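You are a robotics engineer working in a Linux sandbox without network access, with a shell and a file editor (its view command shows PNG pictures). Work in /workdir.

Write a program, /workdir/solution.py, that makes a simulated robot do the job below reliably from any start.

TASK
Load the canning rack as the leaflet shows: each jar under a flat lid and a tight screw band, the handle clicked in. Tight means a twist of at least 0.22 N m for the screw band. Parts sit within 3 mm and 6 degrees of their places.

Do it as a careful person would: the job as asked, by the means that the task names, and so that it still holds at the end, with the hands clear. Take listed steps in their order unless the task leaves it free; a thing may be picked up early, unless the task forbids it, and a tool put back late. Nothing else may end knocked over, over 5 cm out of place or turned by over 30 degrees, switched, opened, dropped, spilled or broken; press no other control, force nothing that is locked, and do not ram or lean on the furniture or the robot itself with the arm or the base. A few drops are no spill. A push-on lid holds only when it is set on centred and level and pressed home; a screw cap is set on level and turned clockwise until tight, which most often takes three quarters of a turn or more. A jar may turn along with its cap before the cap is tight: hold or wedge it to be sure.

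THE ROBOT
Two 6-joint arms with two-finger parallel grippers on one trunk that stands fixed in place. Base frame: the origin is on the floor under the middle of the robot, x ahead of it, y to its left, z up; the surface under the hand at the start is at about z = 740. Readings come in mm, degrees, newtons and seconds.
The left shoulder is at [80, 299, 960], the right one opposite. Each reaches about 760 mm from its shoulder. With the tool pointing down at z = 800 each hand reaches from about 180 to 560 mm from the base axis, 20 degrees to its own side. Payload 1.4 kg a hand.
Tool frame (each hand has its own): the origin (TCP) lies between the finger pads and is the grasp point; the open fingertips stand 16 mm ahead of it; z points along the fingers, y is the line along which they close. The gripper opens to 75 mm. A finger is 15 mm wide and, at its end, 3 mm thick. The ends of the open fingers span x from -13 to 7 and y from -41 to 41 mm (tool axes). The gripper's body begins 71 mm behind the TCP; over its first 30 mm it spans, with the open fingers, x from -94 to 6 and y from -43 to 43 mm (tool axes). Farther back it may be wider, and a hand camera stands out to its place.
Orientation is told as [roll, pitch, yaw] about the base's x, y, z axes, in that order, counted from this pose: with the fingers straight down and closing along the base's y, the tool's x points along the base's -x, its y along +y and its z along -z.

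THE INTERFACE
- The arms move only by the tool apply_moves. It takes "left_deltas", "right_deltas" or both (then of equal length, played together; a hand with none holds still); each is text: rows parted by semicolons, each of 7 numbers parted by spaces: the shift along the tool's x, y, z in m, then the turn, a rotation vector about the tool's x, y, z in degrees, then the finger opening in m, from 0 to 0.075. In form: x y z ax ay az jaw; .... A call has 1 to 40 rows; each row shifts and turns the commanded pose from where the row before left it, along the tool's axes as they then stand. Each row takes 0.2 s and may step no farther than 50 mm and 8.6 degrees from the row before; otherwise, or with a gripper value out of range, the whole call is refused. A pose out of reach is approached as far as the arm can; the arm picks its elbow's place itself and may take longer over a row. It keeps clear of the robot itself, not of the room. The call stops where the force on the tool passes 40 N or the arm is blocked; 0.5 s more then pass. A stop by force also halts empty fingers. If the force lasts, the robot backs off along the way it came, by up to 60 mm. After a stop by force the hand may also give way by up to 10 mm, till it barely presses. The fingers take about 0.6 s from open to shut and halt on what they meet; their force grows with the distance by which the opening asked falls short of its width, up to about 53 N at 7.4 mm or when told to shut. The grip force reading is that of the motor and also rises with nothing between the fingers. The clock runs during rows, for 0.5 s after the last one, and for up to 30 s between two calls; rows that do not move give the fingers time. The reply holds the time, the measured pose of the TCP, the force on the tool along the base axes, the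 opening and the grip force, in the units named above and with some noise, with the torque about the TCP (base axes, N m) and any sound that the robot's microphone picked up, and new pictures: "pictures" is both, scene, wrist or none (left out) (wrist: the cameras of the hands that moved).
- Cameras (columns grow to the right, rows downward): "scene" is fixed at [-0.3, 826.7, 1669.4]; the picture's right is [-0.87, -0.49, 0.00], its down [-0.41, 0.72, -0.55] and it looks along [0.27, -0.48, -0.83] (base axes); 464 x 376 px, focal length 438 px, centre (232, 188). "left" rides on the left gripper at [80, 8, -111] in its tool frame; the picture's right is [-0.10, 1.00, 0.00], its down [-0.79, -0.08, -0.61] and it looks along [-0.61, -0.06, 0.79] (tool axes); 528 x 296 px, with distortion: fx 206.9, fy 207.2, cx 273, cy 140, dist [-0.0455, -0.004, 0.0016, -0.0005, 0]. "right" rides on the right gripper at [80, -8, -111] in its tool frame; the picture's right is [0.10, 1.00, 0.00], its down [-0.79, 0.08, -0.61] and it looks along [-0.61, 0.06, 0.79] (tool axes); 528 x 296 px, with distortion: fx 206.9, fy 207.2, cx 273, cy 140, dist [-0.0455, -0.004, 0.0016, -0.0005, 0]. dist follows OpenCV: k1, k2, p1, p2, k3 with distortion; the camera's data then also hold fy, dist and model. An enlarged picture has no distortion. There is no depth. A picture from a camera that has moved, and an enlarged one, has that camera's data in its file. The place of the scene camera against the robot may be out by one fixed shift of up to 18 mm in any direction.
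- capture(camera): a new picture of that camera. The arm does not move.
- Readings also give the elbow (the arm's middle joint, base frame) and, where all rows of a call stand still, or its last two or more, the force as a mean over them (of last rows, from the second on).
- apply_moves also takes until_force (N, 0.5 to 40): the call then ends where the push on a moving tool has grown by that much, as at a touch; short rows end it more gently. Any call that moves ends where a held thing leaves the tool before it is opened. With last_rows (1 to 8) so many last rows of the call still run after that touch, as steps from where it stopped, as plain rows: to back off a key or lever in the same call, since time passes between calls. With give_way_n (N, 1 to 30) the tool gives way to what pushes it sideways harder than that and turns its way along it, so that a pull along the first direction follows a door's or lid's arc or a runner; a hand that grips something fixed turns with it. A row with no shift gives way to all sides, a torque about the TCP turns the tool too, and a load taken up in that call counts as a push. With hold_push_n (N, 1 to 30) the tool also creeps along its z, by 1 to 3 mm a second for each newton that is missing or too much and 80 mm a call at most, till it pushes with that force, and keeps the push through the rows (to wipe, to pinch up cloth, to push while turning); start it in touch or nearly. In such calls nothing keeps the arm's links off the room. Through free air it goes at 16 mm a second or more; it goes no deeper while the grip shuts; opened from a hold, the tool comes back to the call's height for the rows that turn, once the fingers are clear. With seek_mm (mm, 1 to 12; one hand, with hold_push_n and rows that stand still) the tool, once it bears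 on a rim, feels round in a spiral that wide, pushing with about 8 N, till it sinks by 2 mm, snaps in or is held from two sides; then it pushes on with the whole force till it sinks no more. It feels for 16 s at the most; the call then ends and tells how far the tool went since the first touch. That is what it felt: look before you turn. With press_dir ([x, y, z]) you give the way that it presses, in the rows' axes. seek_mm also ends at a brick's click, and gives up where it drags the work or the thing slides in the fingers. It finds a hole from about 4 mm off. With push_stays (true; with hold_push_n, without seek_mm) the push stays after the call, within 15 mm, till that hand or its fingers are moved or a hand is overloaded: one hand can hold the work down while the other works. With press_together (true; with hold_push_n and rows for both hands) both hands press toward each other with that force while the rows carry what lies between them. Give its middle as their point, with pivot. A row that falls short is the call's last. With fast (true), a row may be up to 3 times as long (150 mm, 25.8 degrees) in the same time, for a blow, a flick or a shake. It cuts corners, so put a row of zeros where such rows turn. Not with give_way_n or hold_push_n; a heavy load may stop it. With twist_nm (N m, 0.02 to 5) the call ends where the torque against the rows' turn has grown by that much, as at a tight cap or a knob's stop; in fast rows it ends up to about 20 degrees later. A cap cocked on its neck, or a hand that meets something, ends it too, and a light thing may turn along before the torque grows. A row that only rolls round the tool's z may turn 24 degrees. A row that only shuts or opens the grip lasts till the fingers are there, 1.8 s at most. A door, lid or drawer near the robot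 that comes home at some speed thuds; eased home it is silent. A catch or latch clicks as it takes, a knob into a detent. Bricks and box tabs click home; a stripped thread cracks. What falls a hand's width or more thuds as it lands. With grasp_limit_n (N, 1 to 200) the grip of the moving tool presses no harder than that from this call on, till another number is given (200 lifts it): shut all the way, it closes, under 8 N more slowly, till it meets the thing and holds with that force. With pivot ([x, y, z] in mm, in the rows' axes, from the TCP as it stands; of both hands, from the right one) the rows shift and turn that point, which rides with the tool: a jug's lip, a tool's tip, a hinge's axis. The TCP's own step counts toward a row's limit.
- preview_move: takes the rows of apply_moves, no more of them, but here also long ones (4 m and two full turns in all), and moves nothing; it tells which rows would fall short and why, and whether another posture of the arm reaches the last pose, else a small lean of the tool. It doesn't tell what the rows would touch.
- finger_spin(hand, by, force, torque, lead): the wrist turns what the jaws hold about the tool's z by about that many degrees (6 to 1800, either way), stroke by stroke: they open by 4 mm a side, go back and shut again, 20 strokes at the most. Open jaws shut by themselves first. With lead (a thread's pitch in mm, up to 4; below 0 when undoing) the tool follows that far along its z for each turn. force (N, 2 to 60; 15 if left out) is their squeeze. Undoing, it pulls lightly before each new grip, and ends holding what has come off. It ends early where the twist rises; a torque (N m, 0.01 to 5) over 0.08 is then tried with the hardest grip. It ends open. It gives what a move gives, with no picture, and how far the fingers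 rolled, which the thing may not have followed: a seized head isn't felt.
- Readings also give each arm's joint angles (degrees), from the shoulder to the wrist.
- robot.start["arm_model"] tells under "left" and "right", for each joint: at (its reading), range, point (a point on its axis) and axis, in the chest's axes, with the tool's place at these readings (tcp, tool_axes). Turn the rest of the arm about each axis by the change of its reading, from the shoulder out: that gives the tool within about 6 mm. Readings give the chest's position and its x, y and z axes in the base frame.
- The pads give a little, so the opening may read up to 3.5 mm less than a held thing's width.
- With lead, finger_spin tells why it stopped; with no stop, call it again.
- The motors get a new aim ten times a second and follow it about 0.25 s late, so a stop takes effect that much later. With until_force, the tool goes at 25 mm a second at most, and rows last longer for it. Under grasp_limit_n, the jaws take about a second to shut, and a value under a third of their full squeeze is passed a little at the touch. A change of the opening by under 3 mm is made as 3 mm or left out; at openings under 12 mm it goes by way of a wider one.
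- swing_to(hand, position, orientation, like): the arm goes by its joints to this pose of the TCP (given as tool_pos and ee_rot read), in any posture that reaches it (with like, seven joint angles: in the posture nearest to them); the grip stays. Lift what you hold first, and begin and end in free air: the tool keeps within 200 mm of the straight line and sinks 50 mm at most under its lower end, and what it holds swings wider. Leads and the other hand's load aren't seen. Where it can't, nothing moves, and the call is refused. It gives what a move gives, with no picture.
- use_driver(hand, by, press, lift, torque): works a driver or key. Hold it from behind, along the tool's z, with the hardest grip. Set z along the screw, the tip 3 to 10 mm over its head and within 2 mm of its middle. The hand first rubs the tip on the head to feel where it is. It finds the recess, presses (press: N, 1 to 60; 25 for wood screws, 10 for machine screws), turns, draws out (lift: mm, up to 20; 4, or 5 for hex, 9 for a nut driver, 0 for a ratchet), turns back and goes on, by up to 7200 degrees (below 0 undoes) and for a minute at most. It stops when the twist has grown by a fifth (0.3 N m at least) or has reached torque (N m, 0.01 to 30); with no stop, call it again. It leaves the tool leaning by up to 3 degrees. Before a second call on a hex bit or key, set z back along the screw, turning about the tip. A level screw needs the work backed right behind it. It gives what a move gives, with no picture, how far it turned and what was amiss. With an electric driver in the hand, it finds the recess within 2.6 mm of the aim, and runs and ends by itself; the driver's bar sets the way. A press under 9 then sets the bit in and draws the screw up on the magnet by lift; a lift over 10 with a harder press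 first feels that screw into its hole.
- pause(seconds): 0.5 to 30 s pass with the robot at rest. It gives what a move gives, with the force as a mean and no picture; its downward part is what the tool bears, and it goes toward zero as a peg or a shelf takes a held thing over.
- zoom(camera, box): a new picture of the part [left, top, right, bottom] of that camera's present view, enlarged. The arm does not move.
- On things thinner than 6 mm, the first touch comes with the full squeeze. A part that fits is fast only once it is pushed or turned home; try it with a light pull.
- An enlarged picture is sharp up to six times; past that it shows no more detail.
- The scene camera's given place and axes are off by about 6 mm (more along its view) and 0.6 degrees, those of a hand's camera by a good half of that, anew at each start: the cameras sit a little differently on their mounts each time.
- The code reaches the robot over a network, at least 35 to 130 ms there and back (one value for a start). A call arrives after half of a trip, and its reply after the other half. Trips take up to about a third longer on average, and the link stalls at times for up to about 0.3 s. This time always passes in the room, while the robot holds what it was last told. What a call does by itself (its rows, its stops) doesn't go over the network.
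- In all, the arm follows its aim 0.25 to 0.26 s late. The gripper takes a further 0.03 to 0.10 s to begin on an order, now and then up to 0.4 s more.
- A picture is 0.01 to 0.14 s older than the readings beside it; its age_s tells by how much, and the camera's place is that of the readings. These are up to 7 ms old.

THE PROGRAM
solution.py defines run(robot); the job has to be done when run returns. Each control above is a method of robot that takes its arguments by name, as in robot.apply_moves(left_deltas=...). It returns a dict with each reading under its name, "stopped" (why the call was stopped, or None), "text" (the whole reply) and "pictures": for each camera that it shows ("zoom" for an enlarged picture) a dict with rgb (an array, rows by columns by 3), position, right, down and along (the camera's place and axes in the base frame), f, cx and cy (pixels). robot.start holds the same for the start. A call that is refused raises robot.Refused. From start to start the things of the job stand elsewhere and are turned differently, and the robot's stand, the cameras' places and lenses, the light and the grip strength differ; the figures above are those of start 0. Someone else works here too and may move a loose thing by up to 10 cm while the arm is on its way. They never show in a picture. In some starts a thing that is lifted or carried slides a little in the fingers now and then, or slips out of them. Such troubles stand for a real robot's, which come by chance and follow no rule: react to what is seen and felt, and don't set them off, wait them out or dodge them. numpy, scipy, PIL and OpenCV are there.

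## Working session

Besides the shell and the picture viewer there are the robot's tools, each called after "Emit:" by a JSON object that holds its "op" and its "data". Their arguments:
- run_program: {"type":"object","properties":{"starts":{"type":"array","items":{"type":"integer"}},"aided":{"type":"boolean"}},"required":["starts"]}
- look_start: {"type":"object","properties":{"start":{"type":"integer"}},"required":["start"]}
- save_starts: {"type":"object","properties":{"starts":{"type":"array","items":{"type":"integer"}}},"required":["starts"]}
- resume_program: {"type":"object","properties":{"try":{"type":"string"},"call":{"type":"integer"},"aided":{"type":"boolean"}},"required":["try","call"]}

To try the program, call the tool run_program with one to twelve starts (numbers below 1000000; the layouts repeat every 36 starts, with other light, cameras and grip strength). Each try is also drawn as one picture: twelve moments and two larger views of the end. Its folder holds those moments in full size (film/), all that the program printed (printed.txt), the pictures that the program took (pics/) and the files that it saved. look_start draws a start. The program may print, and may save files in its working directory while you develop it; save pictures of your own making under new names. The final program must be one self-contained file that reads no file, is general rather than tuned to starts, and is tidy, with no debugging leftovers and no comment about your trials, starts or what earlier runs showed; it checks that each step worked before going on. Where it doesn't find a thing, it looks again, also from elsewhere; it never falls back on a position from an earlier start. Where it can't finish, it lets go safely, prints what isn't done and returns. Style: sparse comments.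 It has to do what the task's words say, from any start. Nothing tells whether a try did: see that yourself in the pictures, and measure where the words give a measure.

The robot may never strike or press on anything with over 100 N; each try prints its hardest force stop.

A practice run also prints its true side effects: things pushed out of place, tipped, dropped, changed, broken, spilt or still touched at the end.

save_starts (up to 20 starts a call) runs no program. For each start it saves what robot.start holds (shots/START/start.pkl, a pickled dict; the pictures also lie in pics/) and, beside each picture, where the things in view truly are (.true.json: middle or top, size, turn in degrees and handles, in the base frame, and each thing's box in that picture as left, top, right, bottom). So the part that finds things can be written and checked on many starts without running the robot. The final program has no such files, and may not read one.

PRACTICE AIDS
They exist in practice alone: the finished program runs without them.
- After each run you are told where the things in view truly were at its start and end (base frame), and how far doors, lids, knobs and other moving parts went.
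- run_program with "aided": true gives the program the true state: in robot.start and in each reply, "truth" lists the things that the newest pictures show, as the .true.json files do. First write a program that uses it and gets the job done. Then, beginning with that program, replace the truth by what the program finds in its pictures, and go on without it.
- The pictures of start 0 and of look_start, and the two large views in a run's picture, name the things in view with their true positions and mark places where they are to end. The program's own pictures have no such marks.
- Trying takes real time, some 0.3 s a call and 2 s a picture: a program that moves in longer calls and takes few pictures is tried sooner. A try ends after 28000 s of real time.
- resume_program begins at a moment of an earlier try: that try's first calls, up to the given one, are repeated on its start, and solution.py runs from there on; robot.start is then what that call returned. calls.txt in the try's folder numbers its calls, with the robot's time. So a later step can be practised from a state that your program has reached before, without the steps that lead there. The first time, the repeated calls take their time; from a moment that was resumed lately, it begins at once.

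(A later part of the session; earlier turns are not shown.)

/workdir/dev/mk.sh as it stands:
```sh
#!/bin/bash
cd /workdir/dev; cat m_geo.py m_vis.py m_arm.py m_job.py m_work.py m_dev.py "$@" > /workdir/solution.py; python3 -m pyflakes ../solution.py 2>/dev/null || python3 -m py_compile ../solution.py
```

```bash
cd /workdir/dev; wc -l m_*.py t4.py mk.sh; cat m_geo.py m_arm.py
```

```text
   296 m_arm.py
    38 m_cal.py
   416 m_core.py
    64 m_dev.py
   136 m_geo.py
   246 m_job.py
   421 m_vis.py
   545 m_work.py
    46 t4.py
     2 mk.sh
  2210 total
import copy
import itertools
from dataclasses import dataclass

import cv2
import numpy as np
from scipy import ndimage
from scipy.optimize import least_squares
from scipy.spatial.transform import Rotation

TABLE, BOARD = 740.0, 750.0
PLATE = TABLE + 7.0
SIDE = {"left": 1, "right": -1}
DOWN = np.diag([-1.0, 1.0, -1.0])
UP = np.array([0.0, 0.0, 1.0])
Q_LOW = np.array([-148.0, -88, 2, -88, 2, -118])
Q_HIGH = np.array([173.0, 118, 175, 88, 178, 118])


# ---------------------------------------------------------------- geometry

def rx(deg):
    c, s = np.cos(np.radians(deg)), np.sin(np.radians(deg))
    return np.array([[1, 0, 0], [0, c, -s], [0, s, c]])


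def ry(deg):
    c, s = np.cos(np.radians(deg)), np.sin(np.radians(deg))
    return np.array([[c, 0, s], [0, 1, 0], [-s, 0, c]])


def rz(deg):
    c, s = np.cos(np.radians(deg)), np.sin(np.radians(deg))
    return np.array([[c, -s, 0], [s, c, 0], [0, 0, 1]])


def rot(vector):
    return cv2.Rodrigues(np.radians(np.asarray(vector, float)))[0]


def rotvec(matrix):
    return Rotation.from_matrix(matrix).as_rotvec(degrees=True)


def polar(radius, deg, z=0.0):
    return np.array([radius * np.cos(np.radians(deg)), radius * np.sin(np.radians(deg)), z])


def bearing(v):
    return float(np.degrees(np.arctan2(v[1], v[0])))


def wrap(deg, period=360.0):
    return (deg + period / 2) % period - period / 2


def flat(v):
    return np.hypot(np.asarray(v)[..., 0], np.asarray(v)[..., 1])


def lean_of(axis):
    return float(np.degrees(np.arccos(np.clip(axis[2], -1, 1))))


def levelling(axis):
    """The least turn that sets an axis upright."""
    return rot(np.cross(axis, UP) * lean_of(axis) / (flat(axis) + 1e-9))


def circle(radius, z=0.0, step=30.0):
    a = np.radians(np.arange(0, 360, step))
    return np.c_[radius * np.cos(a), radius * np.sin(a), np.full(len(a), z)]


def at_height(p, z):
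    return np.array([p[0], p[1], z], float)


def tool(yaw, tilt):
    """Tool axes with a level closing line, the fingers leaning forward by tilt."""
    return rz(yaw) @ ry(-tilt) @ DOWN


def chain(side, q):
    """Joint origins, joint axes, link mass centres and the tool pose."""
    r1 = rz(-side * q[0])
    r2 = r1 @ ry(q[1])
    r3 = r2 @ ry(q[2] - 90)
    r4 = r3 @ ry(q[3] - 90)
    r5 = r4 @ rx(side * (q[4] - 90))
    r6 = r5 @ rz(side * q[5]) @ DOWN
    base = np.array([60.0, 300.0 * side, 960.0])
    shoulder = base + 20 * r1[:, 0]
    elbow = shoulder + 264 * r2[:, 2]
    wrist = elbow + r3 @ [245, 0, 60]
    hand = wrist - 74 * r4[:, 2]
    origins = np.array([base, shoulder, elbow, wrist, hand, hand])
    axes = np.array([-side * UP, r1[:, 1], r1[:, 1], r1[:, 1], side * r4[:, 0], side * r5[:, 2]])
    centres = np.array([base, shoulder + 130 * r2[:, 2], elbow + r3 @ [120, 0, 55],
                        wrist - 55 * r4[:, 2], hand, hand + r6 @ [15, 0, 80]])
    return origins, axes, centres, hand + r6 @ [44, 0, 166.33], r6


def forward(side, q):
    return chain(side, q)[3:]


def inverse(side, p, axes):
    w = p - axes @ [44, 0, 166.33] - [60, 300 * side, 960]
    turn = bearing(w)
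    m = rz(-turn) @ axes @ DOWN
    pitch = np.arctan2(m[0, 2], m[2, 2])
    u, v = flat(w) - 20 + 74 * np.sin(pitch), w[2] + 74 * np.cos(pitch)
    upper, fore = 264.0, np.hypot(245, 60)
    bend = np.arccos(np.clip((u * u + v * v - upper ** 2 - fore ** 2) / (2 * upper * fore), -1, 1))
    q2 = np.arctan2(u, v) - np.arctan2(fore * np.sin(bend), upper + fore * np.cos(bend))
    q3 = bend + np.arctan2(60, 245)
    return np.degrees([-side * np.radians(turn), q2, q3, pitch - q2 - q3 + np.pi,
                       np.pi / 2 - side * np.arcsin(np.clip(m[1, 2], -1, 1)),
                       side * np.arctan2(m[1, 0], m[1, 1])])


def wrench_torques(side, q, force, moment=(0, 0, 0)):
    """Joint torques (N m) that balance a push and a twist exerted by the tool."""
    origins, axes, _, p, _ = chain(side, q)
    return (np.cross(axes, p - origins) @ force) / 1000 + axes @ moment


def weight_torques(side, q):
    origins, axes, centres, _, _ = chain(side, q)
    mass = np.array([0, 1.47, 0.98, 0.47, 0.4, 0.6])
    moments = np.cumsum((mass[:, None] * centres)[::-1], 0)[::-1]
    lever = moments - np.cumsum(mass[::-1])[::-1, None] * origins
    return (axes[:, 0] * lever[:, 1] - axes[:, 1] * lever[:, 0]) * 9.81e-3


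# ---------------------------------------------------------------- the arms

class Failed(Exception):
    """A step did not work."""


FINGER_EDGE = np.array([[-26.7, 37.5, -11], [-6.4, 37.5, 15], [5, 37.5, 15.5], [6, 40, 15], [6, 42.7, 0], [6, 44.8, -12]])
# Outer points of a finger, y counted from its pad; and of the gripper's body and wrist
FINGER = np.array([[6, 3, 15.5], [-6, 3, 15.5], [6, 5, 0], [-18, 4, 0], [6, 9, -16], [-33, 6, -18],
                   [6, 16, -36], [-50, 10, -38], [6, 22, -58], [-25, 22, -58], [-70, 14, -60]])
BODY = np.array([[x, y, -71] for x in (6, -27, -60, -94) for y in (-45, -15, 15, 45)]
                + [[x, y, -130] for x in (-9, -79) for y in (-35, 35)])


class Arm:
    """One arm: a model of where it truly is, and moves that allow for its soft, sticky joints."""

    STIFFNESS = np.radians([80.0, 80, 80, 10, 10, 10])
    # degrees by which a joint trails its command: unloaded, and per N m as it sinks and as it lifts
    FRICTION = np.array([[0.3, 0.25, 0.3, 0.6, 0.5, 0.45], [0, 0.075, 0.09, 0.3, 0.3, 0], [0, 0.135, 0.15, 0.35, 0.3, 0]])
    BREAKAWAY = np.array([0.15, 0.4, 0.3, 0.05, 0.22, 0.2])
    PLAY = np.array([0.25, 0.8, 0.8, 0.07, 0.05, 0.05])
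    # joint offsets, flex, play, shift of the tool, turn of the camera, shift and lean of the whole
    PRIOR = np.r_[np.zeros(6), -0.04, -0.05, -0.05, -0.58, -0.66, -0.2, -0.125, 0, 0, 0, -0.02, -0.05, np.zeros(11)]
    SPREAD = np.r_[1, 1.5, 1.5, 3, 3, 3, 0.01, 0.04, 0.04, 0.2, 0.2, 0.01, 0.035, 0.01, 0.01, 0.02, 0.02, 0.03,
                   1, 1, 1, 0.35, 0.35, 0.35, 20, 20, 20, 0.5, 0.7]

    def __init__(self, robot, hand):
        self.robot, self.hand, self.side = robot, hand, SIDE[hand]
        self.base = np.array([60.0, 300.0 * self.side, 960.0])
        self.model = self.PRIOR.copy()
        self.load, self.held, self.clicks = 0.0, np.zeros((0, 3)), 0
        self.take(robot.start)
        self.command, self.jaw = self.read, min(self.width, 75.0)
        picture = robot.start["pictures"][hand]
        self.mount = self.read[1].T @ (np.array(picture["position"]) - self.read[0])
        self.mount_axes = self.read[1].T @ np.array([picture[k] for k in ("right", "down", "along")]).T
        self.lens = View(picture, self.mount, self.mount_axes)

    def take(self, reply):
        self.reply = reply
        angles = Rotation.from_euler("xyz", reply[self.hand + "_ee_rot"], degrees=True)
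        self.read = np.array(reply[self.hand + "_tool_pos"], float), angles.as_matrix() @ DOWN
        self.q, self.width = inverse(self.side, *self.read), reply[self.hand + "_grip_width"]
        self.clicks += "click" in reply.get("text", "")

    def lead(self):
        return inverse(self.side, *self.command) - self.q

    def state(self):
        """The joints' readings and the motors' torques."""
        return self.q, weight_torques(self.side, self.q) + self.STIFFNESS * self.lead()

    def slack(self, torques, model):
        """By how much the joints truly stand off their readings."""
        return model[:6] + model[6:12] * torques + model[12:18] * np.tanh(torques / self.PLAY)

    def pose(self, state=None, model=None):
        q, torques = state or self.state()
        m = self.model if model is None else model
        p, axes = forward(self.side, q + self.slack(torques, m))
        lean = rx(m[27]) @ ry(m[28])
        return self.base + m[24:27] + lean @ (p + axes @ m[18:21] - self.base), lean @ axes

    def point(self, offset):
        p, axes = self.pose()
        return p + axes @ offset

    def camera(self, state=None, model=None):
        m = self.model if model is None else model
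        p, axes = self.pose(state, m)
        # the mount is known against the fingertips, so the camera's own turn goes about them
        turn, tips = rot(m[21:24]), np.array([0, 0, 12.0])
        return p + axes @ (tips + turn @ (self.mount - tips)), axes @ turn @ self.mount_axes

    def joints(self, p, axes):
        """The true joint angles that give the tool this pose."""
        m = self.model
        lean = (rx(m[27]) @ ry(m[28])).T
        return inverse(self.side, self.base + lean @ (p - axes @ m[18:21] - self.base - m[24:27]), lean @ axes)

    def reaches(self, p, axes, margin=3.0):
        """Whether the joints allow a pose, and the hand keeps clear of the robot there."""
        q = self.joints(p, axes) - self.model[:6]
        within = (q > Q_LOW + margin).all() and (q < Q_HIGH - margin).all() and q[2] > 24 + margin + abs(self.model[2])
        nearest = 172 + margin + np.clip(185 * axes[:, 2] @ polar(1, self.heading(p)), -25, 100)
        return bool(within and self.distance(p) > nearest and (p[0] > 215 + margin or self.side * p[1] > 380))

    def heading(self, p):
        return bearing(p - self.base)

    def distance(self, p):
        return float(flat(p[:2] - self.base[:2]))

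    def drawn_in(self, p, axes, limit=1000.0):
        """The position, moved toward or away from the arm's base till it is in reach."""
        radius, heading = min(self.distance(p), limit), self.heading(p)
        radii = sorted(radius + np.arange(-300, 150, 5.0), key=lambda r: abs(r - radius))
        places = (at_height(self.base, p[2]) + polar(r, heading) for r in radii if r > 100)
        return next((place for place in places if self.reaches(place, axes)), p)

    def shape(self, opening):
        """Points on the fingers, and on the body and camera, in the tool's axes."""
        finger = FINGER + [0, opening / 2, 0]
        camera = self.mount + np.array(list(itertools.product((-21, 0, 21), (-21, 21), (-25, 0)))) @ self.mount_axes.T
        return np.r_[finger, finger * [1, -1, 1]], np.r_[BODY, camera]

    def picture(self, box=None):
        if box is None:
            return self.robot.capture(camera=self.hand)["pictures"][self.hand]
        return self.robot.zoom(camera=self.hand, box=[int(v) for v in box])["pictures"]["zoom"]

    def look(self, *clouds):
        """A view without the hand's own parts; enlarged round some points if there are any."""
        box = None
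        if clouds:
            pixels = self.lens.placed(*self.camera()).project(np.concatenate(clouds))
            size = np.array(self.lens.rgb.shape[1::-1])
            low, high = np.clip(pixels.min(0), 0, size - 30), np.clip(pixels.max(0), 30, size)
            box = [*low, *np.maximum(high, low + 30)]
        return self.blinded(View(self.picture(box), *self.camera()))

    def blinded(self, view):
        p, axes = self.pose()
        pad = np.array([[6, -1, 17], [-8, -1, 17], [-72, -1, -62], [6, -1, -20]])
        finger = np.r_[pad, FINGER + [0.5, 1.5, 0.5]] + [0, self.width / 2, 0]
        parts = [finger[finger[:, 2] > -17], finger[finger[:, 2] < -15]]
        parts += [part * [1, -1, 1] for part in parts] + [np.r_[BODY, [[6, 66, -55], [6, -66, -55]]]]
        return view.without(*(p + part @ axes.T for part in parts))

    def find_fingers(self):
        """Measures where the camera sits against the open fingers."""
        view = View(self.picture([175, 85, 375, 175]), self.mount, self.mount_axes)
        points, tangents = along_line(FINGER_EDGE, 6)
        edges = np.r_[points, points * [1, -1, 1]], np.r_[tangents, tangents * [-1, 1, -1]]
        shifts = lattice(1.2, 12, 12, 12)
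        shift = shifts[contrast(view, edges, shifts, np.eye(3), [-1, 0, 0], 0.6).argmax()]
        shift, _, share = fit_edges(view, edges, shift, np.eye(3), [5, 5, 5, 0.01, 0.01], (1, 0, 0))
        if share > 0.7:
            self.mount = self.mount - shift
        return share > 0.7

    def sighting(self, view, rack, ids, pixels):
        """Holes seen, weighted so that no view counts for more than the arm's model can be trusted."""
        holes = rack_holes(rack)[ids]
        nudged = [view.placed(view.p + v[:3], rot(v[3:]) @ view.axes).project(holes) - view.project(holes)
                  for v in np.diag([0.4, 0.4, 0.4, 0.08, 0.08, 0.08])]
        slopes = np.reshape(nudged, (6, -1))
        noise = 0.25 + 0.15 * view.scale(holes.mean(0))
        weights = np.linalg.inv(np.linalg.cholesky(slopes.T @ slopes + noise ** 2 * np.eye(2 * len(ids))))
        return view, self.state(), ids, pixels, weights

    def calibrate(self, sightings, rack, rack_known):
        """Fits the model, and the rack's pose unless it is known, to holes seen from several postures."""
        q = inverse(self.side, self.base + [330, 0, -100], DOWN)
        nominal = q, weight_torques(self.side, q)

        def misfit(x):
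            model = self.PRIOR + x[:-3] * self.SPREAD
            holes = rack_holes(rack + x[-3:])
            out = [weights @ (view.placed(*self.camera(state, model)).project(holes[ids]) - pixels).ravel()
                   for view, state, ids, pixels, weights in sightings]
            anchor = x[-3:] / 0.3 if rack_known else (self.pose(nominal, model)[0] - forward(self.side, q)[0]) / 6
            return np.r_[np.concatenate(out), x[:-3], anchor]

        fit = least_squares(misfit, np.r_[(self.model - self.PRIOR) / self.SPREAD, 0, 0, 0], method="lm")
        self.model = self.PRIOR + fit.x[:-3] * self.SPREAD
        return rack + fit.x[-3:], np.sqrt(np.mean(fit.fun ** 2))

    def send(self, aims, wait=3, **options):
        """Plays joint aims as rows of tool steps, then stands still for some rows."""
        p, axes = self.command
        rows = []
        for aim in aims:
            goal, goal_axes = forward(self.side, np.clip(aim, Q_LOW + 0.3, Q_HIGH - 0.3))
            turn = rotvec(axes.T @ goal_axes)
            n = int(max(np.linalg.norm(goal - p) / 49, np.linalg.norm(turn) / 8.5)) + 1
            shift = (goal - p) / n
            for _ in range(n):
                p = p + shift
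                rows.append((np.r_[axes.T @ shift / 1000, turn / n], p, axes @ rot(turn / n)))
                axes = rows[-1][2]
        rows += [(np.zeros(6), p, axes)] * wait
        for k in range(0, len(rows), 40):
            part = rows[k:k + 40]
            text = ";".join(" ".join(f"{v:.6f}" for v in (*r[0], self.jaw / 1000)) for r in part)
            reply = self.robot.apply_moves(**{self.hand + "_deltas": text}, pictures="none", **options)
            self.take(reply)
            self.command = part[-1][1:]
            if reply["stopped"] or "out of reach" in reply["text"]:
                self.resync()
                if reply["stopped"] or k + 40 < len(rows):
                    raise Failed(f"the {self.hand} arm stopped: {reply['stopped'] or 'out of reach'}")

    def resync(self):
        """After a move that was cut short the commanded pose is unknown, so it is set outright."""
        self.command = p, axes = forward(self.side, self.q + self.sag(self.q))
        angles = Rotation.from_matrix(axes @ DOWN).as_euler("xyz", degrees=True)
        try:
            self.take(self.robot.swing_to(hand=self.hand, position=p.tolist(), orientation=angles.tolist(),
                                          like=self.reply[self.hand + "_joint angles"]))
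        except self.robot.Refused:
            pass

    def sag(self, q, force=(0, 0, 0), moment=(0, 0, 0)):
        return wrench_torques(self.side, q, self.load * UP + force, moment) / self.STIFFNESS

    def drag(self, q, way):
        weight = weight_torques(self.side, q)
        return way * (self.FRICTION[0] + np.abs(weight) * np.where(way * weight > 0, self.FRICTION[2], self.FRICTION[1]))

    def follow(self, poses, wait=3, force=(0, 0, 0), moment=(0, 0, 0)):
        """Goes through true poses while pushing and twisting as told."""
        last = self.q + self.slack(self.state()[1], self.model)
        way, aims = np.clip((self.lead() - self.sag(self.q)) / self.drag(self.q, 1), -1, 1), []
        for p, axes in poses:
            true = self.joints(p, axes)
            q = true - self.model[:6]
            way = np.clip(way + (true - last) / 0.15, -1, 1)
            lead = self.drag(q, way) + self.sag(q, force, moment)
            aims.append(true - self.slack(weight_torques(self.side, q) + self.STIFFNESS * lead, self.model) + lead)
            last = true
        self.send(aims, wait)

    def line(self, start, end, step=30.0, turn=7.0):
        """Poses from start to end, on a way that curves round the arm's base."""
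        ends = []
        for p, axes in (start, end):
            angles = Rotation.from_matrix(rz(-self.heading(p)) @ axes @ DOWN).as_euler("ZYX", degrees=True)
            ends.append(np.r_[self.distance(p), self.heading(p), p[2], angles])
        change = ends[1] - ends[0]
        n = int(max(np.linalg.norm(end[0] - start[0]) / step, np.linalg.norm(change[3:] + [change[1], 0, 0]) / turn)) + 1
        return [(at_height(self.base, z) + polar(r, heading), rz(heading + yaw) @ ry(pitch) @ rx(roll) @ DOWN)
                for r, heading, z, yaw, pitch, roll in np.linspace(*ends, n + 1)[1:]]

    def move(self, p, axes=None, step=30.0, wait=3, force=(0, 0, 0)):
        here = self.pose()
        self.follow(self.line(here, (p, here[1] if axes is None else axes), step), wait, force)

    def rise(self, height, step=15.0, wait=0):
        p, axes = self.pose()
        self.move(self.drawn_in(p + height * UP, axes), step=step, wait=wait)

    def slopes(self, offset):
        """How far a point that rides with the tool goes for a degree of each joint."""
        origins, axes = chain(self.side, self.q)[:2]
        return np.radians(np.cross(axes, self.read[0] + self.read[1] @ offset - origins)).T

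    def trim(self, target, offset, within, level, tries=5):
        """Nudges a riding point to the target with short pulses, which beat the joints' sticking."""
        extra = np.zeros(6)
        for count in range(tries + 1):
            slopes, step, error = self.slopes(offset), np.zeros(6), target - self.point(offset)
            step[[1, 3, 4]] = np.clip(np.linalg.solve(slopes[:, [1, 3, 4]], error), -2.5, 2.5)
            sizes = np.abs(step) * np.linalg.norm(slopes, axis=0)
            if flat(sizes[3:5]) < within and sizes[1] < level or count == tries:
                return count < tries
            step[sizes < [0, level, 0, 0.55 * within, 0.55 * within, 0]] = 0
            way, start, sag = np.sign(step), self.q, self.sag(self.q)
            pulse = self.drag(start, way) + way * (self.BREAKAWAY + extra) + step / [1, 1, 1, 0.72, 0.65, 1]
            self.send([start + sag + pulse] * 2 + [start + sag + 0.8 * step], 0)
            extra = np.clip(extra + 0.6 * way * (step - self.q + start), -0.4, 0.8)

    def settle(self, target, offset, axes, within=1.0, level=2.5, step=12.0):
        """Takes a point that rides with the tool to the target, as closely as asked."""
        for _ in range(2):
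            self.move(target - axes @ offset, axes, step, 2)
            if np.linalg.norm(target - self.point(offset)) < 8:
                break
        return self.trim(target, offset, within, level)

    def arc(self, offset):
        """The way of a riding point, for each millimetre of height, when the shoulder alone turns."""
        slope = self.slopes(offset)[:, 1]
        return slope / slope[2]

    def lower(self, offset, z, press):
        """Sinks by the shoulder alone, so that the other joints stay stuck where they were trimmed."""
        step = np.zeros(6)
        step[1] = max(self.point(offset)[2] - z, 1.0) / -self.slopes(offset)[2, 1]
        start = self.q + self.drag(self.q, np.sign(step))
        self.send([start + t * step + self.sag(self.q, -t * press * UP) for t in (0.4, 0.7, 1.0)], 1)

    def land(self, target, offset, axes, height, within, press):
        """Sets a riding point down on the target from some height; gives how far off it has come to rest."""
        self.move(target + height * UP - axes @ offset, axes, 15.0, 2)
        self.trim(target + height * self.arc(offset), offset, within, 0.45 * height, 6)
        self.lower(offset, target[2] - 1, press)
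        return self.point(offset) - target

    def grip(self, opening, **options):
        self.jaw = opening
        self.send([], 1, **options)
        return self.width
```

```bash
cd /workdir/dev; cat m_vis.py
```

```text
# ---------------------------------------------------------------- cameras

def tones(rgb):
    """Brightness, redness and yellowness, in which edges count alike in shade and in glare."""
    r, g, b = np.moveaxis(np.log(np.asarray(rgb, np.float32) + 12), -1, 0)
    return np.stack([(r + g + b) / 3, 1.4 * (r - g), 1.4 * (g - b)], -1)


class View:
    """A picture with its lens and its place in the room."""

    def __init__(self, picture, p, axes):
        self.rgb, self.blurred = picture["rgb"], {}
        self.p, self.axes = p, axes
        self.focal = np.array([picture["f"], picture.get("fy", picture["f"])])
        self.dist = np.array(picture.get("dist", np.zeros(5)), float)
        self.centre = np.array([picture["cx"], picture["cy"]]) - (0.95 if self.dist.any() else 0.5)
        self.open = np.zeros(self.rgb.shape[:2], np.uint8)
        self.open[2:-2, 2:-2] = 1

    def placed(self, p, axes):
        other = copy.copy(self)
        other.p, other.axes = p, axes
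        return other

    def project(self, points):
        c = (np.asarray(points, float) - self.p) @ self.axes
        depth = np.maximum(c[..., 2], 1e-3)
        x, y = np.clip(c[..., 0] / depth, -1.9, 1.9), np.clip(c[..., 1] / depth, -1.1, 1.1)
        k1, k2, p1, p2, k3 = self.dist
        r2 = x * x + y * y
        gain = 1 + r2 * (k1 + r2 * (k2 + r2 * k3))
        return np.stack([x * gain + 2 * p1 * x * y + p2 * (r2 + 2 * x * x),
                         y * gain + p1 * (r2 + 2 * y * y) + 2 * p2 * x * y], -1) * self.focal + self.centre

    def scale(self, point):
        return self.focal[0] / np.linalg.norm(point - self.p)

    def without(self, *solids):
        """The same view, blind where these convex clouds of points stand."""
        other = copy.copy(self)
        other.open = self.open.copy()
        for points in solids:
            cv2.fillConvexPoly(other.open, cv2.convexHull(np.rint(self.project(points)).astype(np.int32)), 0)
        return other

    def free(self, pixels):
        h, w = self.open.shape
        at = np.rint(pixels).astype(int)
        return self.open[at[..., 1].clip(0, h - 1), at[..., 0].clip(0, w - 1)] > 0

    def sample(self, pixels, blur=0.0):
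        if blur not in self.blurred:
            image = self.rgb.astype(np.float32)
            self.blurred[blur] = cv2.GaussianBlur(image, (0, 0), blur) if blur else image
        uv = np.asarray(pixels, np.float32)
        return cv2.remap(self.blurred[blur], uv[..., 0], uv[..., 1], cv2.INTER_LINEAR, borderMode=cv2.BORDER_REPLICATE)

    def footprint(self, z):
        """Middle and half width of what the picture shows well on a level."""
        grid = at_height(self.p, z) + lattice(20, 420, 420, 0)
        grid = grid[self.free(self.project(grid)) & (flat(grid - self.p) < 1.5 * (self.p[2] - z))]
        low, high = (grid.min(0), grid.max(0)) if len(grid) else (at_height(self.p, z),) * 2
        return (low + high) / 2, int((high - low).max() / 2 + 20)

    def from_above(self, centre, half, step=1.0, axes=np.eye(3)):
        """The picture as seen square on to a plane through centre, and where it is valid."""
        g = np.arange(-half, half + step / 2, step)
        grid = centre + g[:, None, None] * axes[:, 0] + g[None, :, None] * axes[:, 1]
        pixels = self.project(grid)
        blur = round(0.3 * step * self.scale(centre), 1)
        return self.sample(pixels, blur if blur > 0.4 else 0.0), self.free(pixels), grid


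def peaks(score, size, least):
    i, j = np.nonzero((score == ndimage.maximum_filter(score, size)) & (score > least))
    order = np.argsort(-score[i, j])
    return i[order], j[order]


# ---------------------------------------------------------------- outlines

def normals_of(view, points, tangents):
    pixels = view.project(points)
    along = view.project(points + 0.01 * tangents) - pixels
    return pixels, along[..., ::-1] * [1, -1] / (np.linalg.norm(along, axis=-1, keepdims=True) + 1e-12)


def find_edges(view, pixels, normals, reach, weights):
    """Offsets along the normals to the best edges nearby, and how clear they are."""
    offsets = np.arange(-reach - 1, reach + 1.1, 0.5)
    grid = pixels[:, None] + offsets[None, :, None] * normals[:, None]
    along = normals[:, ::-1] * [-1, 1]
    colour = sum(view.sample(grid + s * along[:, None], 0.7) for s in (-2, -1, 0, 1, 2)) / 5
    t = tones(colour) * weights
    steps = np.linalg.norm(t[:, 4:] - t[:, :-4], axis=-1) * view.free(grid[:, 2:-2])
    offsets, rows = offsets[2:-2], np.arange(len(pixels))
    k = np.clip((steps * np.exp(-0.5 * (offsets / reach) ** 2)).argmax(1), 2, len(offsets) - 3)
    # the edge lies where the colour itself is half way, not its logarithm
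    window = colour[rows[:, None], k[:, None] + np.arange(-2, 7)]
    change = window[:, -1] - window[:, 0]
    share = ((window - window[:, :1]) * change[:, None]).sum(-1) / ((change ** 2).sum(-1)[:, None] + 1e-6)
    shift = np.clip(0.5 * (4.5 - share.clip(0, 1).sum(1)), -1, 1)
    return offsets[k] + shift, np.clip(steps[rows, k] / 0.2 - 0.25, 0, 1)


def fit_edges(view, edges, centre, axes, spread, weights):
    """Place and axes of a thing whose edges lie within 3 mm of the guess, and the share of them that is seen."""
    prior, scale, x = np.array(spread, float), view.scale(centre), np.zeros(5)

    def turned(v):
        return axes @ rot([v[3], v[4], 0])

    for reach in (3.0 * scale, 2.0 * scale, 1.2 * scale, 3, 2.5):
        def outline(v):
            return centre + v[:3] + edges[0] @ turned(v).T

        pixels, normals = normals_of(view, outline(x), edges[1] @ turned(x).T)
        slopes = np.array([((view.project(outline(x + 0.1 * e)) - pixels) * normals).sum(1) / 0.1 for e in np.eye(5)]).T
        found, clear = find_edges(view, pixels, normals, max(reach, 2.5), weights)
        step, noise = np.zeros(5), 0.6 + 0.3 * scale
        for width in np.geomspace(max(reach, 2), max(reach / 4, 0.6), 6):
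            weight = clear / (1 + ((found - slopes @ step) / width) ** 2) ** 2 / noise ** 2
            step = np.linalg.solve(slopes.T * weight @ slopes + np.diag(prior ** -2),
                                   slopes.T @ (weight * found) - x / prior ** 2)
        x = x + step
    hits = (np.abs(found - slopes @ step) < 0.7 + 0.1 * scale) & (clear > 0.2)
    return centre + x[:3], turned(x), hits.sum() / max(view.free(pixels).sum(), 0.7 * len(hits))


def along_line(corners, count):
    t = (np.arange(count)[:, None] + 0.5) / count
    points = np.concatenate([a + t * (b - a) for a, b in zip(corners, corners[1:])])
    return points, np.repeat(np.diff(corners, axis=0), count, 0)


def silhouette(view, profile, centre, axes):
    """Evenly spread points and tangents round a convex turned shape, in its own axes."""
    cloud = np.concatenate([circle(r, z, 10) for r, z in profile])
    pixels = view.project(centre + cloud @ axes.T).astype(np.float32)
    hull = cv2.convexHull(pixels, returnPoints=False).ravel()
    hull = np.r_[hull, hull[0]]
    run = np.r_[0, np.cumsum(np.linalg.norm(np.diff(pixels[hull], axis=0), axis=1))]
    points = np.array([np.interp(np.arange(72) / 72 * run[-1], run, c) for c in cloud[hull].T]).T
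    return points, np.roll(points, -1, 0) - np.roll(points, 1, 0)


def contrast(view, edges, centres, axes, weights, most, gap=0.6):
    """For each of many places: how much more of a tone lies inside the outline than outside."""
    pixels, normals = normals_of(view, centres[:, None] + edges[0] @ axes.T, edges[1] @ axes.T)
    gap = 1 + gap * view.scale(centres.mean(0))
    step = (tones(view.sample(pixels - gap * normals, 1.0)) - tones(view.sample(pixels + gap * normals, 1.0))) @ weights
    seen = view.free(pixels)
    return (step.clip(-most / 2, most) * seen).sum(1) / np.maximum(seen.sum(1), 0.8 * seen.shape[1]) / most


def lattice(step, *halves):
    return np.array(list(itertools.product(*(np.arange(-h, h + 0.01, step) for h in halves))))


# ---------------------------------------------------------------- jars, lids, bands and the handle

# Circles about the middle of a thing's top: radius, height, and how far a point may face the camera to show
OUTLINE = {
    "jar": [(20.8, -7.5, -1, 0.3), (20.9, 0.0, 0.6, 1)],
    "lid": [(24.35, 0.0, -1, 0.2), (24.35, -2.4, 0.2, 1)],
    "band": [(19.85, 0.0, -1, 1), (26.8, -0.3, -1, 0.1)],
}
RINGS = {"jar": (-6.0, [20.5]), "lid": (-1.0, [24.5]), "band": (0.0, [20.0, 27.0])}
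TONE_WEIGHTS = {"jar": (0.5, 1.0, 0.3), "lid": (0.6, 1.0, 1.0), "band": (1.0, 1.0, 1.0)}
KNOB = [(10.0, 0.0), (12.5, -1.1), (13.6, -3.6), (13.6, -33.0), (12.5, -35.4), (10.0, -36.5)]
KNOB_TOP = 911.0
JELLY_TONE = (0.0, 0.6, -0.8)
JELLY = [(19.4, 30.0), (24.0, 19.0), (24.0, -27.0), (21.0, -31.0)]


def ring_kernel(radius):
    i, j = np.mgrid[-31:32, -31:32].astype(np.float32)
    weight = np.exp(-0.5 * ((np.hypot(i, j) - radius) / 0.8) ** 2)
    angle = 2 * np.arctan2(j, i)
    return np.array([weight * np.cos(angle), weight * np.sin(angle), weight]) / weight.sum()


def ring_map(view, kind, centre, half, axes=np.eye(3)):
    """For each place round centre: how well the edges there run in this kind's circles."""
    height, radii = RINGS[kind]
    top, valid, grid = view.from_above(centre + height * axes[:, 2], half + 30, 1.0, axes)
    t = cv2.GaussianBlur(tones(top) * np.float32(TONE_WEIGHTS[kind]), (0, 0), 0.8)
    gi, gj = (cv2.Sobel(t, -1, *d) / 8 for d in ((0, 1), (1, 0)))
    power = (gi * gi + gj * gj).sum(-1) + 0.025 ** 2
    valid = ndimage.binary_erosion(valid, iterations=2).astype(np.float32)
    fields = [valid * (gi * gi - gj * gj).sum(-1) / power, valid * 2 * (gi * gj).sum(-1) / power, valid]
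    kernel = sum(ring_kernel(r) for r in radii) / len(radii)
    a, b, seen = (cv2.filter2D(f, -1, k.astype(np.float32))[30:-30, 30:-30] for f, k in zip(fields, kernel))
    return (a + b) / np.maximum(seen, 0.7), grid[30:-30, 30:-30] - height * axes[:, 2]


def fit_round(view, kind, centre, depth, lean, axes=np.eye(3)):
    ring = circle(1.0, 0, 3)
    facing = ring @ polar(1, bearing((view.p - centre) @ axes))
    parts = [(ring[(facing >= low) & (facing <= high)], r, z) for r, z, low, high in OUTLINE[kind]]
    edges = np.concatenate([u * r + z * UP for u, r, z in parts]), np.concatenate([np.cross(UP, u) for u, _, _ in parts])
    return fit_edges(view, edges, centre, axes, [20, 20, depth, lean, lean], TONE_WEIGHTS[kind])


def ring_tones(view, centre, axes, *radii, rank=50):
    pixels = view.project(centre + np.concatenate([circle(r, 0, 12) for r in radii]) @ axes.T)
    seen = view.free(pixels)
    return np.percentile(tones(view.sample(pixels[None], 0.7))[0][seen if seen.any() else ~seen], rank, 0)


def measure(view, kind, guess, within=12, depth=6.0, axes=np.eye(3)):
    """The best fit of a jar's, lid's or band's top near the guess: middle, axes and the share of edges seen."""
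    best = guess, axes, 0.0
    leans = [np.zeros(3)] + [polar(16, a) for a in range(0, 360, 60)] * (kind != "jar")
    for lean in leans:
        plane = rot(lean) @ axes
        score, grid = ring_map(view, kind, guess, within, plane)
        for start in grid[peaks(score, 5, max(0.7 * score.max(), 0.2))][:2]:
            fit = fit_round(view, kind, start, depth, 0.01 if kind == "jar" else 8.0, plane)
            best = max(best, fit, key=lambda f: f[2])
        if best[2] > 0.8:
            break
    return best


def coloured_like(view, kind, centre, axes, on_jar=False):
    centre = centre + RINGS[kind][0] * axes[:, 2]
    inner, rim, outer = (ring_tones(view, centre, axes, *radii) for radii in ((5, 10, 15), (22.5, 24), (33, 37)))
    if kind == "jar":
        glaring = inner[0] > outer[0] - 0.2 and inner[1] > 0.08
        red = ring_tones(view, centre, axes, 10, 16, rank=85)[1] > 0.8
        return inner[1] > 0.9 or ((glaring or red) and inner[2] < 0.25 + 0.2 * inner[1])
    if kind == "lid":
        glaring = inner[0] > 5.2 and rim[2] > 0.28 and inner[1] < 0.45
        return glaring or (min(inner[2], rim[2]) > 0.66 and inner[1] < 0.62 * inner[2])
    if on_jar:
        return abs(rim[1]) < 0.28 and rim[2] < min(0.45, inner[2] - 0.15)
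    return abs(rim[1]) < 0.28 and rim[2] < 0.38 and inner[2] < 0.75 and inner[0] < 5.3


def find_round(view, kind, z, allowed):
    """Merit and place of all that looks like this kind on a level."""
    score, grid = ring_map(view, kind, *view.footprint(z))
    found = []
    for i, j in list(zip(*peaks(score, 25, 0.3)))[:30]:
        if allowed(grid[i, j]) and coloured_like(view, kind, grid[i, j], np.eye(3)):
            centre, axes, share = measure(view, kind, grid[i, j], 3)
            if share > 0.6 and share * score[i, j] > 0.27 and coloured_like(view, kind, centre, axes):
                found.append((share * score[i, j], centre))
    return found


def blobs(view, z, weights, radius, least):
    """Places on a level where a tone stands out from what lies round it."""
    top, valid, grid = view.from_above(*view.footprint(z), 2.0)
    field, valid = tones(top) @ np.float32(weights), valid.astype(np.float32)
    near, far = (cv2.GaussianBlur(field * valid, (0, 0), s) / (cv2.GaussianBlur(valid, (0, 0), s) + 1e-3)
                 for s in (radius / 4, radius))
    return grid[peaks((near - far) * valid, radius, least)][:5]


def measure_knob(view, guess, within=12, depth=4.0):
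    edges = silhouette(view, KNOB, guess, np.eye(3))
    centres = guess + lattice(2.0, within, within, 0)
    merit = contrast(view, edges, centres, np.eye(3), [-1, 0, 0], 0.5)
    centre = centres[merit.argmax()]
    edges = silhouette(view, KNOB, centre, np.eye(3))
    centre, _, share = fit_edges(view, edges, centre, np.eye(3), [20, 20, depth, 0.01, 0.01], (1, 0.5, 0.5))
    inside = ring_tones(view, centre - 16 * UP, np.eye(3), 3, 7)
    return share * merit.max() * (np.abs(inside[1:]).max() < 0.25), centre


def find_knob(view, allowed):
    fits = [measure_knob(view, at_height(spot, KNOB_TOP), 16) for spot in blobs(view, KNOB_TOP - 16, (-1, 0, 0), 14, 0.2)
            if allowed(spot)]
    return [fit for fit in fits if fit[0] > 0.4]


def measure_rod(view, tip, axis):
    """The middle of the rod's end, at the given height along it, and the share of its edges that is seen."""
    axes = levelling(axis).T
    edges = silhouette(view, [(4.0, 0.0), (4.0, 120.0)], tip, axes)
    edges = tuple(e[edges[0][:, 2] < 100] for e in edges)
    around = circle(1.0, 0, 10)
    around = around[around @ polar(1, bearing((view.p - tip) @ axes)) > 0.2]
    edges = np.r_[edges[0], 4 * around], np.r_[edges[1], np.cross(UP, around)]
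    tip, _, share = fit_edges(view, edges, tip, axes, [4, 4, 0.01, 0.01, 0.01], (1, 0.5, 0.5))
    return tip, share


def measure_socket(view, guess):
    around = circle(1.0, 0, 10)
    edges = 4.3 * around, np.cross(UP, around)
    centres = guess + lattice(0.5, 4, 4, 0)
    centre = centres[contrast(view, edges, centres, np.eye(3), [-1, 0, 0], 0.6).argmax()]
    centre, _, share = fit_edges(view, edges, centre, np.eye(3), [1, 1, 0.01, 0.01, 0.01], (1, 0, 0))
    return centre, share


def lying_axes(heading):
    return rz(heading) @ ry(90)


def measure_lying(view, guess, within=12):
    """Merit, middle and the mouth's heading of a jar on its side."""
    fits = []
    for heading in range(0, 360, 12):
        axes = lying_axes(heading)
        edges, centres = silhouette(view, JELLY, guess, axes), guess + lattice(3.0, within, within, 0)
        merit = contrast(view, edges, centres, axes, JELLY_TONE, 0.25, 2.5)
        fits.append((merit.max(), centres[merit.argmax()], heading))
    first = max(fits, key=lambda f: f[0])
    other = max((f for f in fits if abs(wrap(f[2] - first[2])) > 140), key=lambda f: f[0])
    fits = []
    for _, centre, rough in (first, other):
        for heading in rough + np.arange(-9, 10, 3.0):
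            axes = lying_axes(heading)
            edges, centres = silhouette(view, JELLY, centre, axes), centre + lattice(1.0, 3, 3, 0)
            merit = contrast(view, edges, centres, axes, JELLY_TONE, 0.25, 1.2)
            fits.append((merit.max(), centres[merit.argmax()], heading))
    return max(fits, key=lambda f: f[0])


def find_lying(view, allowed):
    fits = [measure_lying(view, spot) for spot in blobs(view, BOARD + 23, JELLY_TONE, 28, 0.1) if allowed(spot)]
    return [fit for fit in fits if fit[0] > 0.4]


# ---------------------------------------------------------------- the rack

RING_RADIUS = 85.0
HOLES = np.array([polar(r, 30 + 60 * k) for r in (40, 106) for k in range(6)]
                 + [polar(RING_RADIUS, 60 * k) + polar(12, 60 * k + 120 * j) for k in range(6) for j in range(3)])


def rack_holes(rack):
    return HOLES @ rz(rack[2]).T + at_height(rack, PLATE)


def dark_spots(view, centre, half):
    top, valid, grid = view.from_above(at_height(centre, PLATE), half)
    smooth = cv2.GaussianBlur(np.log(top.mean(-1) + 25), (0, 0), 2.8)
    xx, yy, xy = (cv2.Sobel(smooth, -1, i, j) / 4 for i, j in ((2, 0), (0, 2), (1, 1)))
    e = ((xx + yy) / 2 - np.hypot((xx - yy) / 2, xy)) * 2.8 ** 2
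    i, j = peaks(e, 7, 0.1)
    keep = ndimage.binary_erosion(valid, iterations=5)[i, j]
    i, j = i[keep], j[keep]
    di = (e[i - 1, j] - e[i + 1, j]) / (2 * (e[i - 1, j] - 2 * e[i, j] + e[i + 1, j]) - 1e-9)
    dj = (e[i, j - 1] - e[i, j + 1]) / (2 * (e[i, j - 1] - 2 * e[i, j] + e[i, j + 1]) - 1e-9)
    return grid[i, j] + np.c_[di, dj, 0 * di]


def vote_for_rack(spots, yaws, scales):
    best = (0.0, None, None)
    for yaw in yaws:
        for scale in scales:
            pattern = scale * HOLES @ rz(yaw).T
            votes = (spots[:, None, :2] - pattern[None, :, :2]).reshape(-1, 2)
            low = votes.min(0)
            cells = np.rint((votes - low) / 2).astype(int)
            tally = np.zeros(cells.max(0) + 1, np.float32)
            np.add.at(tally, tuple(cells.T), 1)
            tally = cv2.GaussianBlur(tally, (7, 7), 1.3, borderType=cv2.BORDER_CONSTANT)
            peak = np.unravel_index(tally.argmax(), tally.shape)
            if tally[peak] > best[0]:
                centre = low + 2 * np.array(peak)
                best = (tally[peak], np.r_[centre, yaw], pattern + at_height(centre, PLATE))
    return best[1:]


def match_rack(view, centre, half, yaws):
    """Rough rack pose, hole numbers and hole pixels in a view whose own pose may be degrees off."""
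    spots = dark_spots(view, centre, half)
    if len(spots) < 8:
        return None
    rack, expected = vote_for_rack(spots, yaws, (0.9, 0.95, 1.0, 1.05, 1.1))
    holes, fitted, x = rack_holes(rack), view, np.zeros(6)
    for tolerance in (6, 5, 3, 2):
        gaps = np.linalg.norm(spots[:, None] - expected[None], axis=-1)
        ids = np.nonzero(gaps.min(0) < tolerance)[0]
        if len(ids) < 8:
            return None
        pixels = fitted.project(spots[gaps.argmin(0)[ids]])

        def misfit(v):
            seen = view.placed(view.p + v[:3], rot(v[3:]) @ view.axes).project(holes[ids])
            return np.r_[(seen - pixels).ravel() / 0.3, v / [25, 25, 25, 5, 5, 5]]

        x = least_squares(misfit, x, loss="soft_l1").x
        fitted = view.placed(view.p + x[:3], rot(x[3:]) @ view.axes)
        spots, expected = dark_spots(fitted, rack, 130), holes
        if len(spots) < 8:
            return None
    return (rack, ids, pixels) if len(ids) >= 13 else None


def track_rack(view, rack, within, turn):
    """The rack's pose near the given one, the plate's height, and how many holes tell so."""
    spots = dark_spots(view, rack, 125 + within)
    best = (0.0, None, None)
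    for yaw in np.arange(-turn, turn + 0.1, 1.5):
        offsets = spots[:, None] - rack_holes(rack + [0, 0, yaw])[None]
        near = np.argwhere(flat(offsets) < within)
        shifts = offsets[tuple(near.T)]
        agree = np.exp(-(flat(shifts[:, None] - shifts[None]) / 2.5) ** 2)
        if len(near) and agree.sum(1).max() > best[0]:
            k = agree.sum(1).argmax()
            best = agree[k].sum(), near[agree[k] > 0.25], np.r_[shifts[k, :2], yaw, 0]
    if best[0] < 2:
        return rack, PLATE, 0
    pixels, scale = view.project(spots[best[1][:, 0]]), view.scale(at_height(rack, PLATE))

    def misfit(x):
        seen = view.project(rack_holes(rack + x[:3])[best[1][:, 1]] + x[3] * UP)
        return np.r_[(seen - pixels).ravel() / scale / 0.4, x[2] / turn, x[3] / 3]

    fit = least_squares(misfit, best[2], loss="cauchy")
    return rack + fit.x[:3], PLATE + fit.x[3], int((flat(fit.fun[:-2].reshape(-1, 2)) < 3).sum())
```

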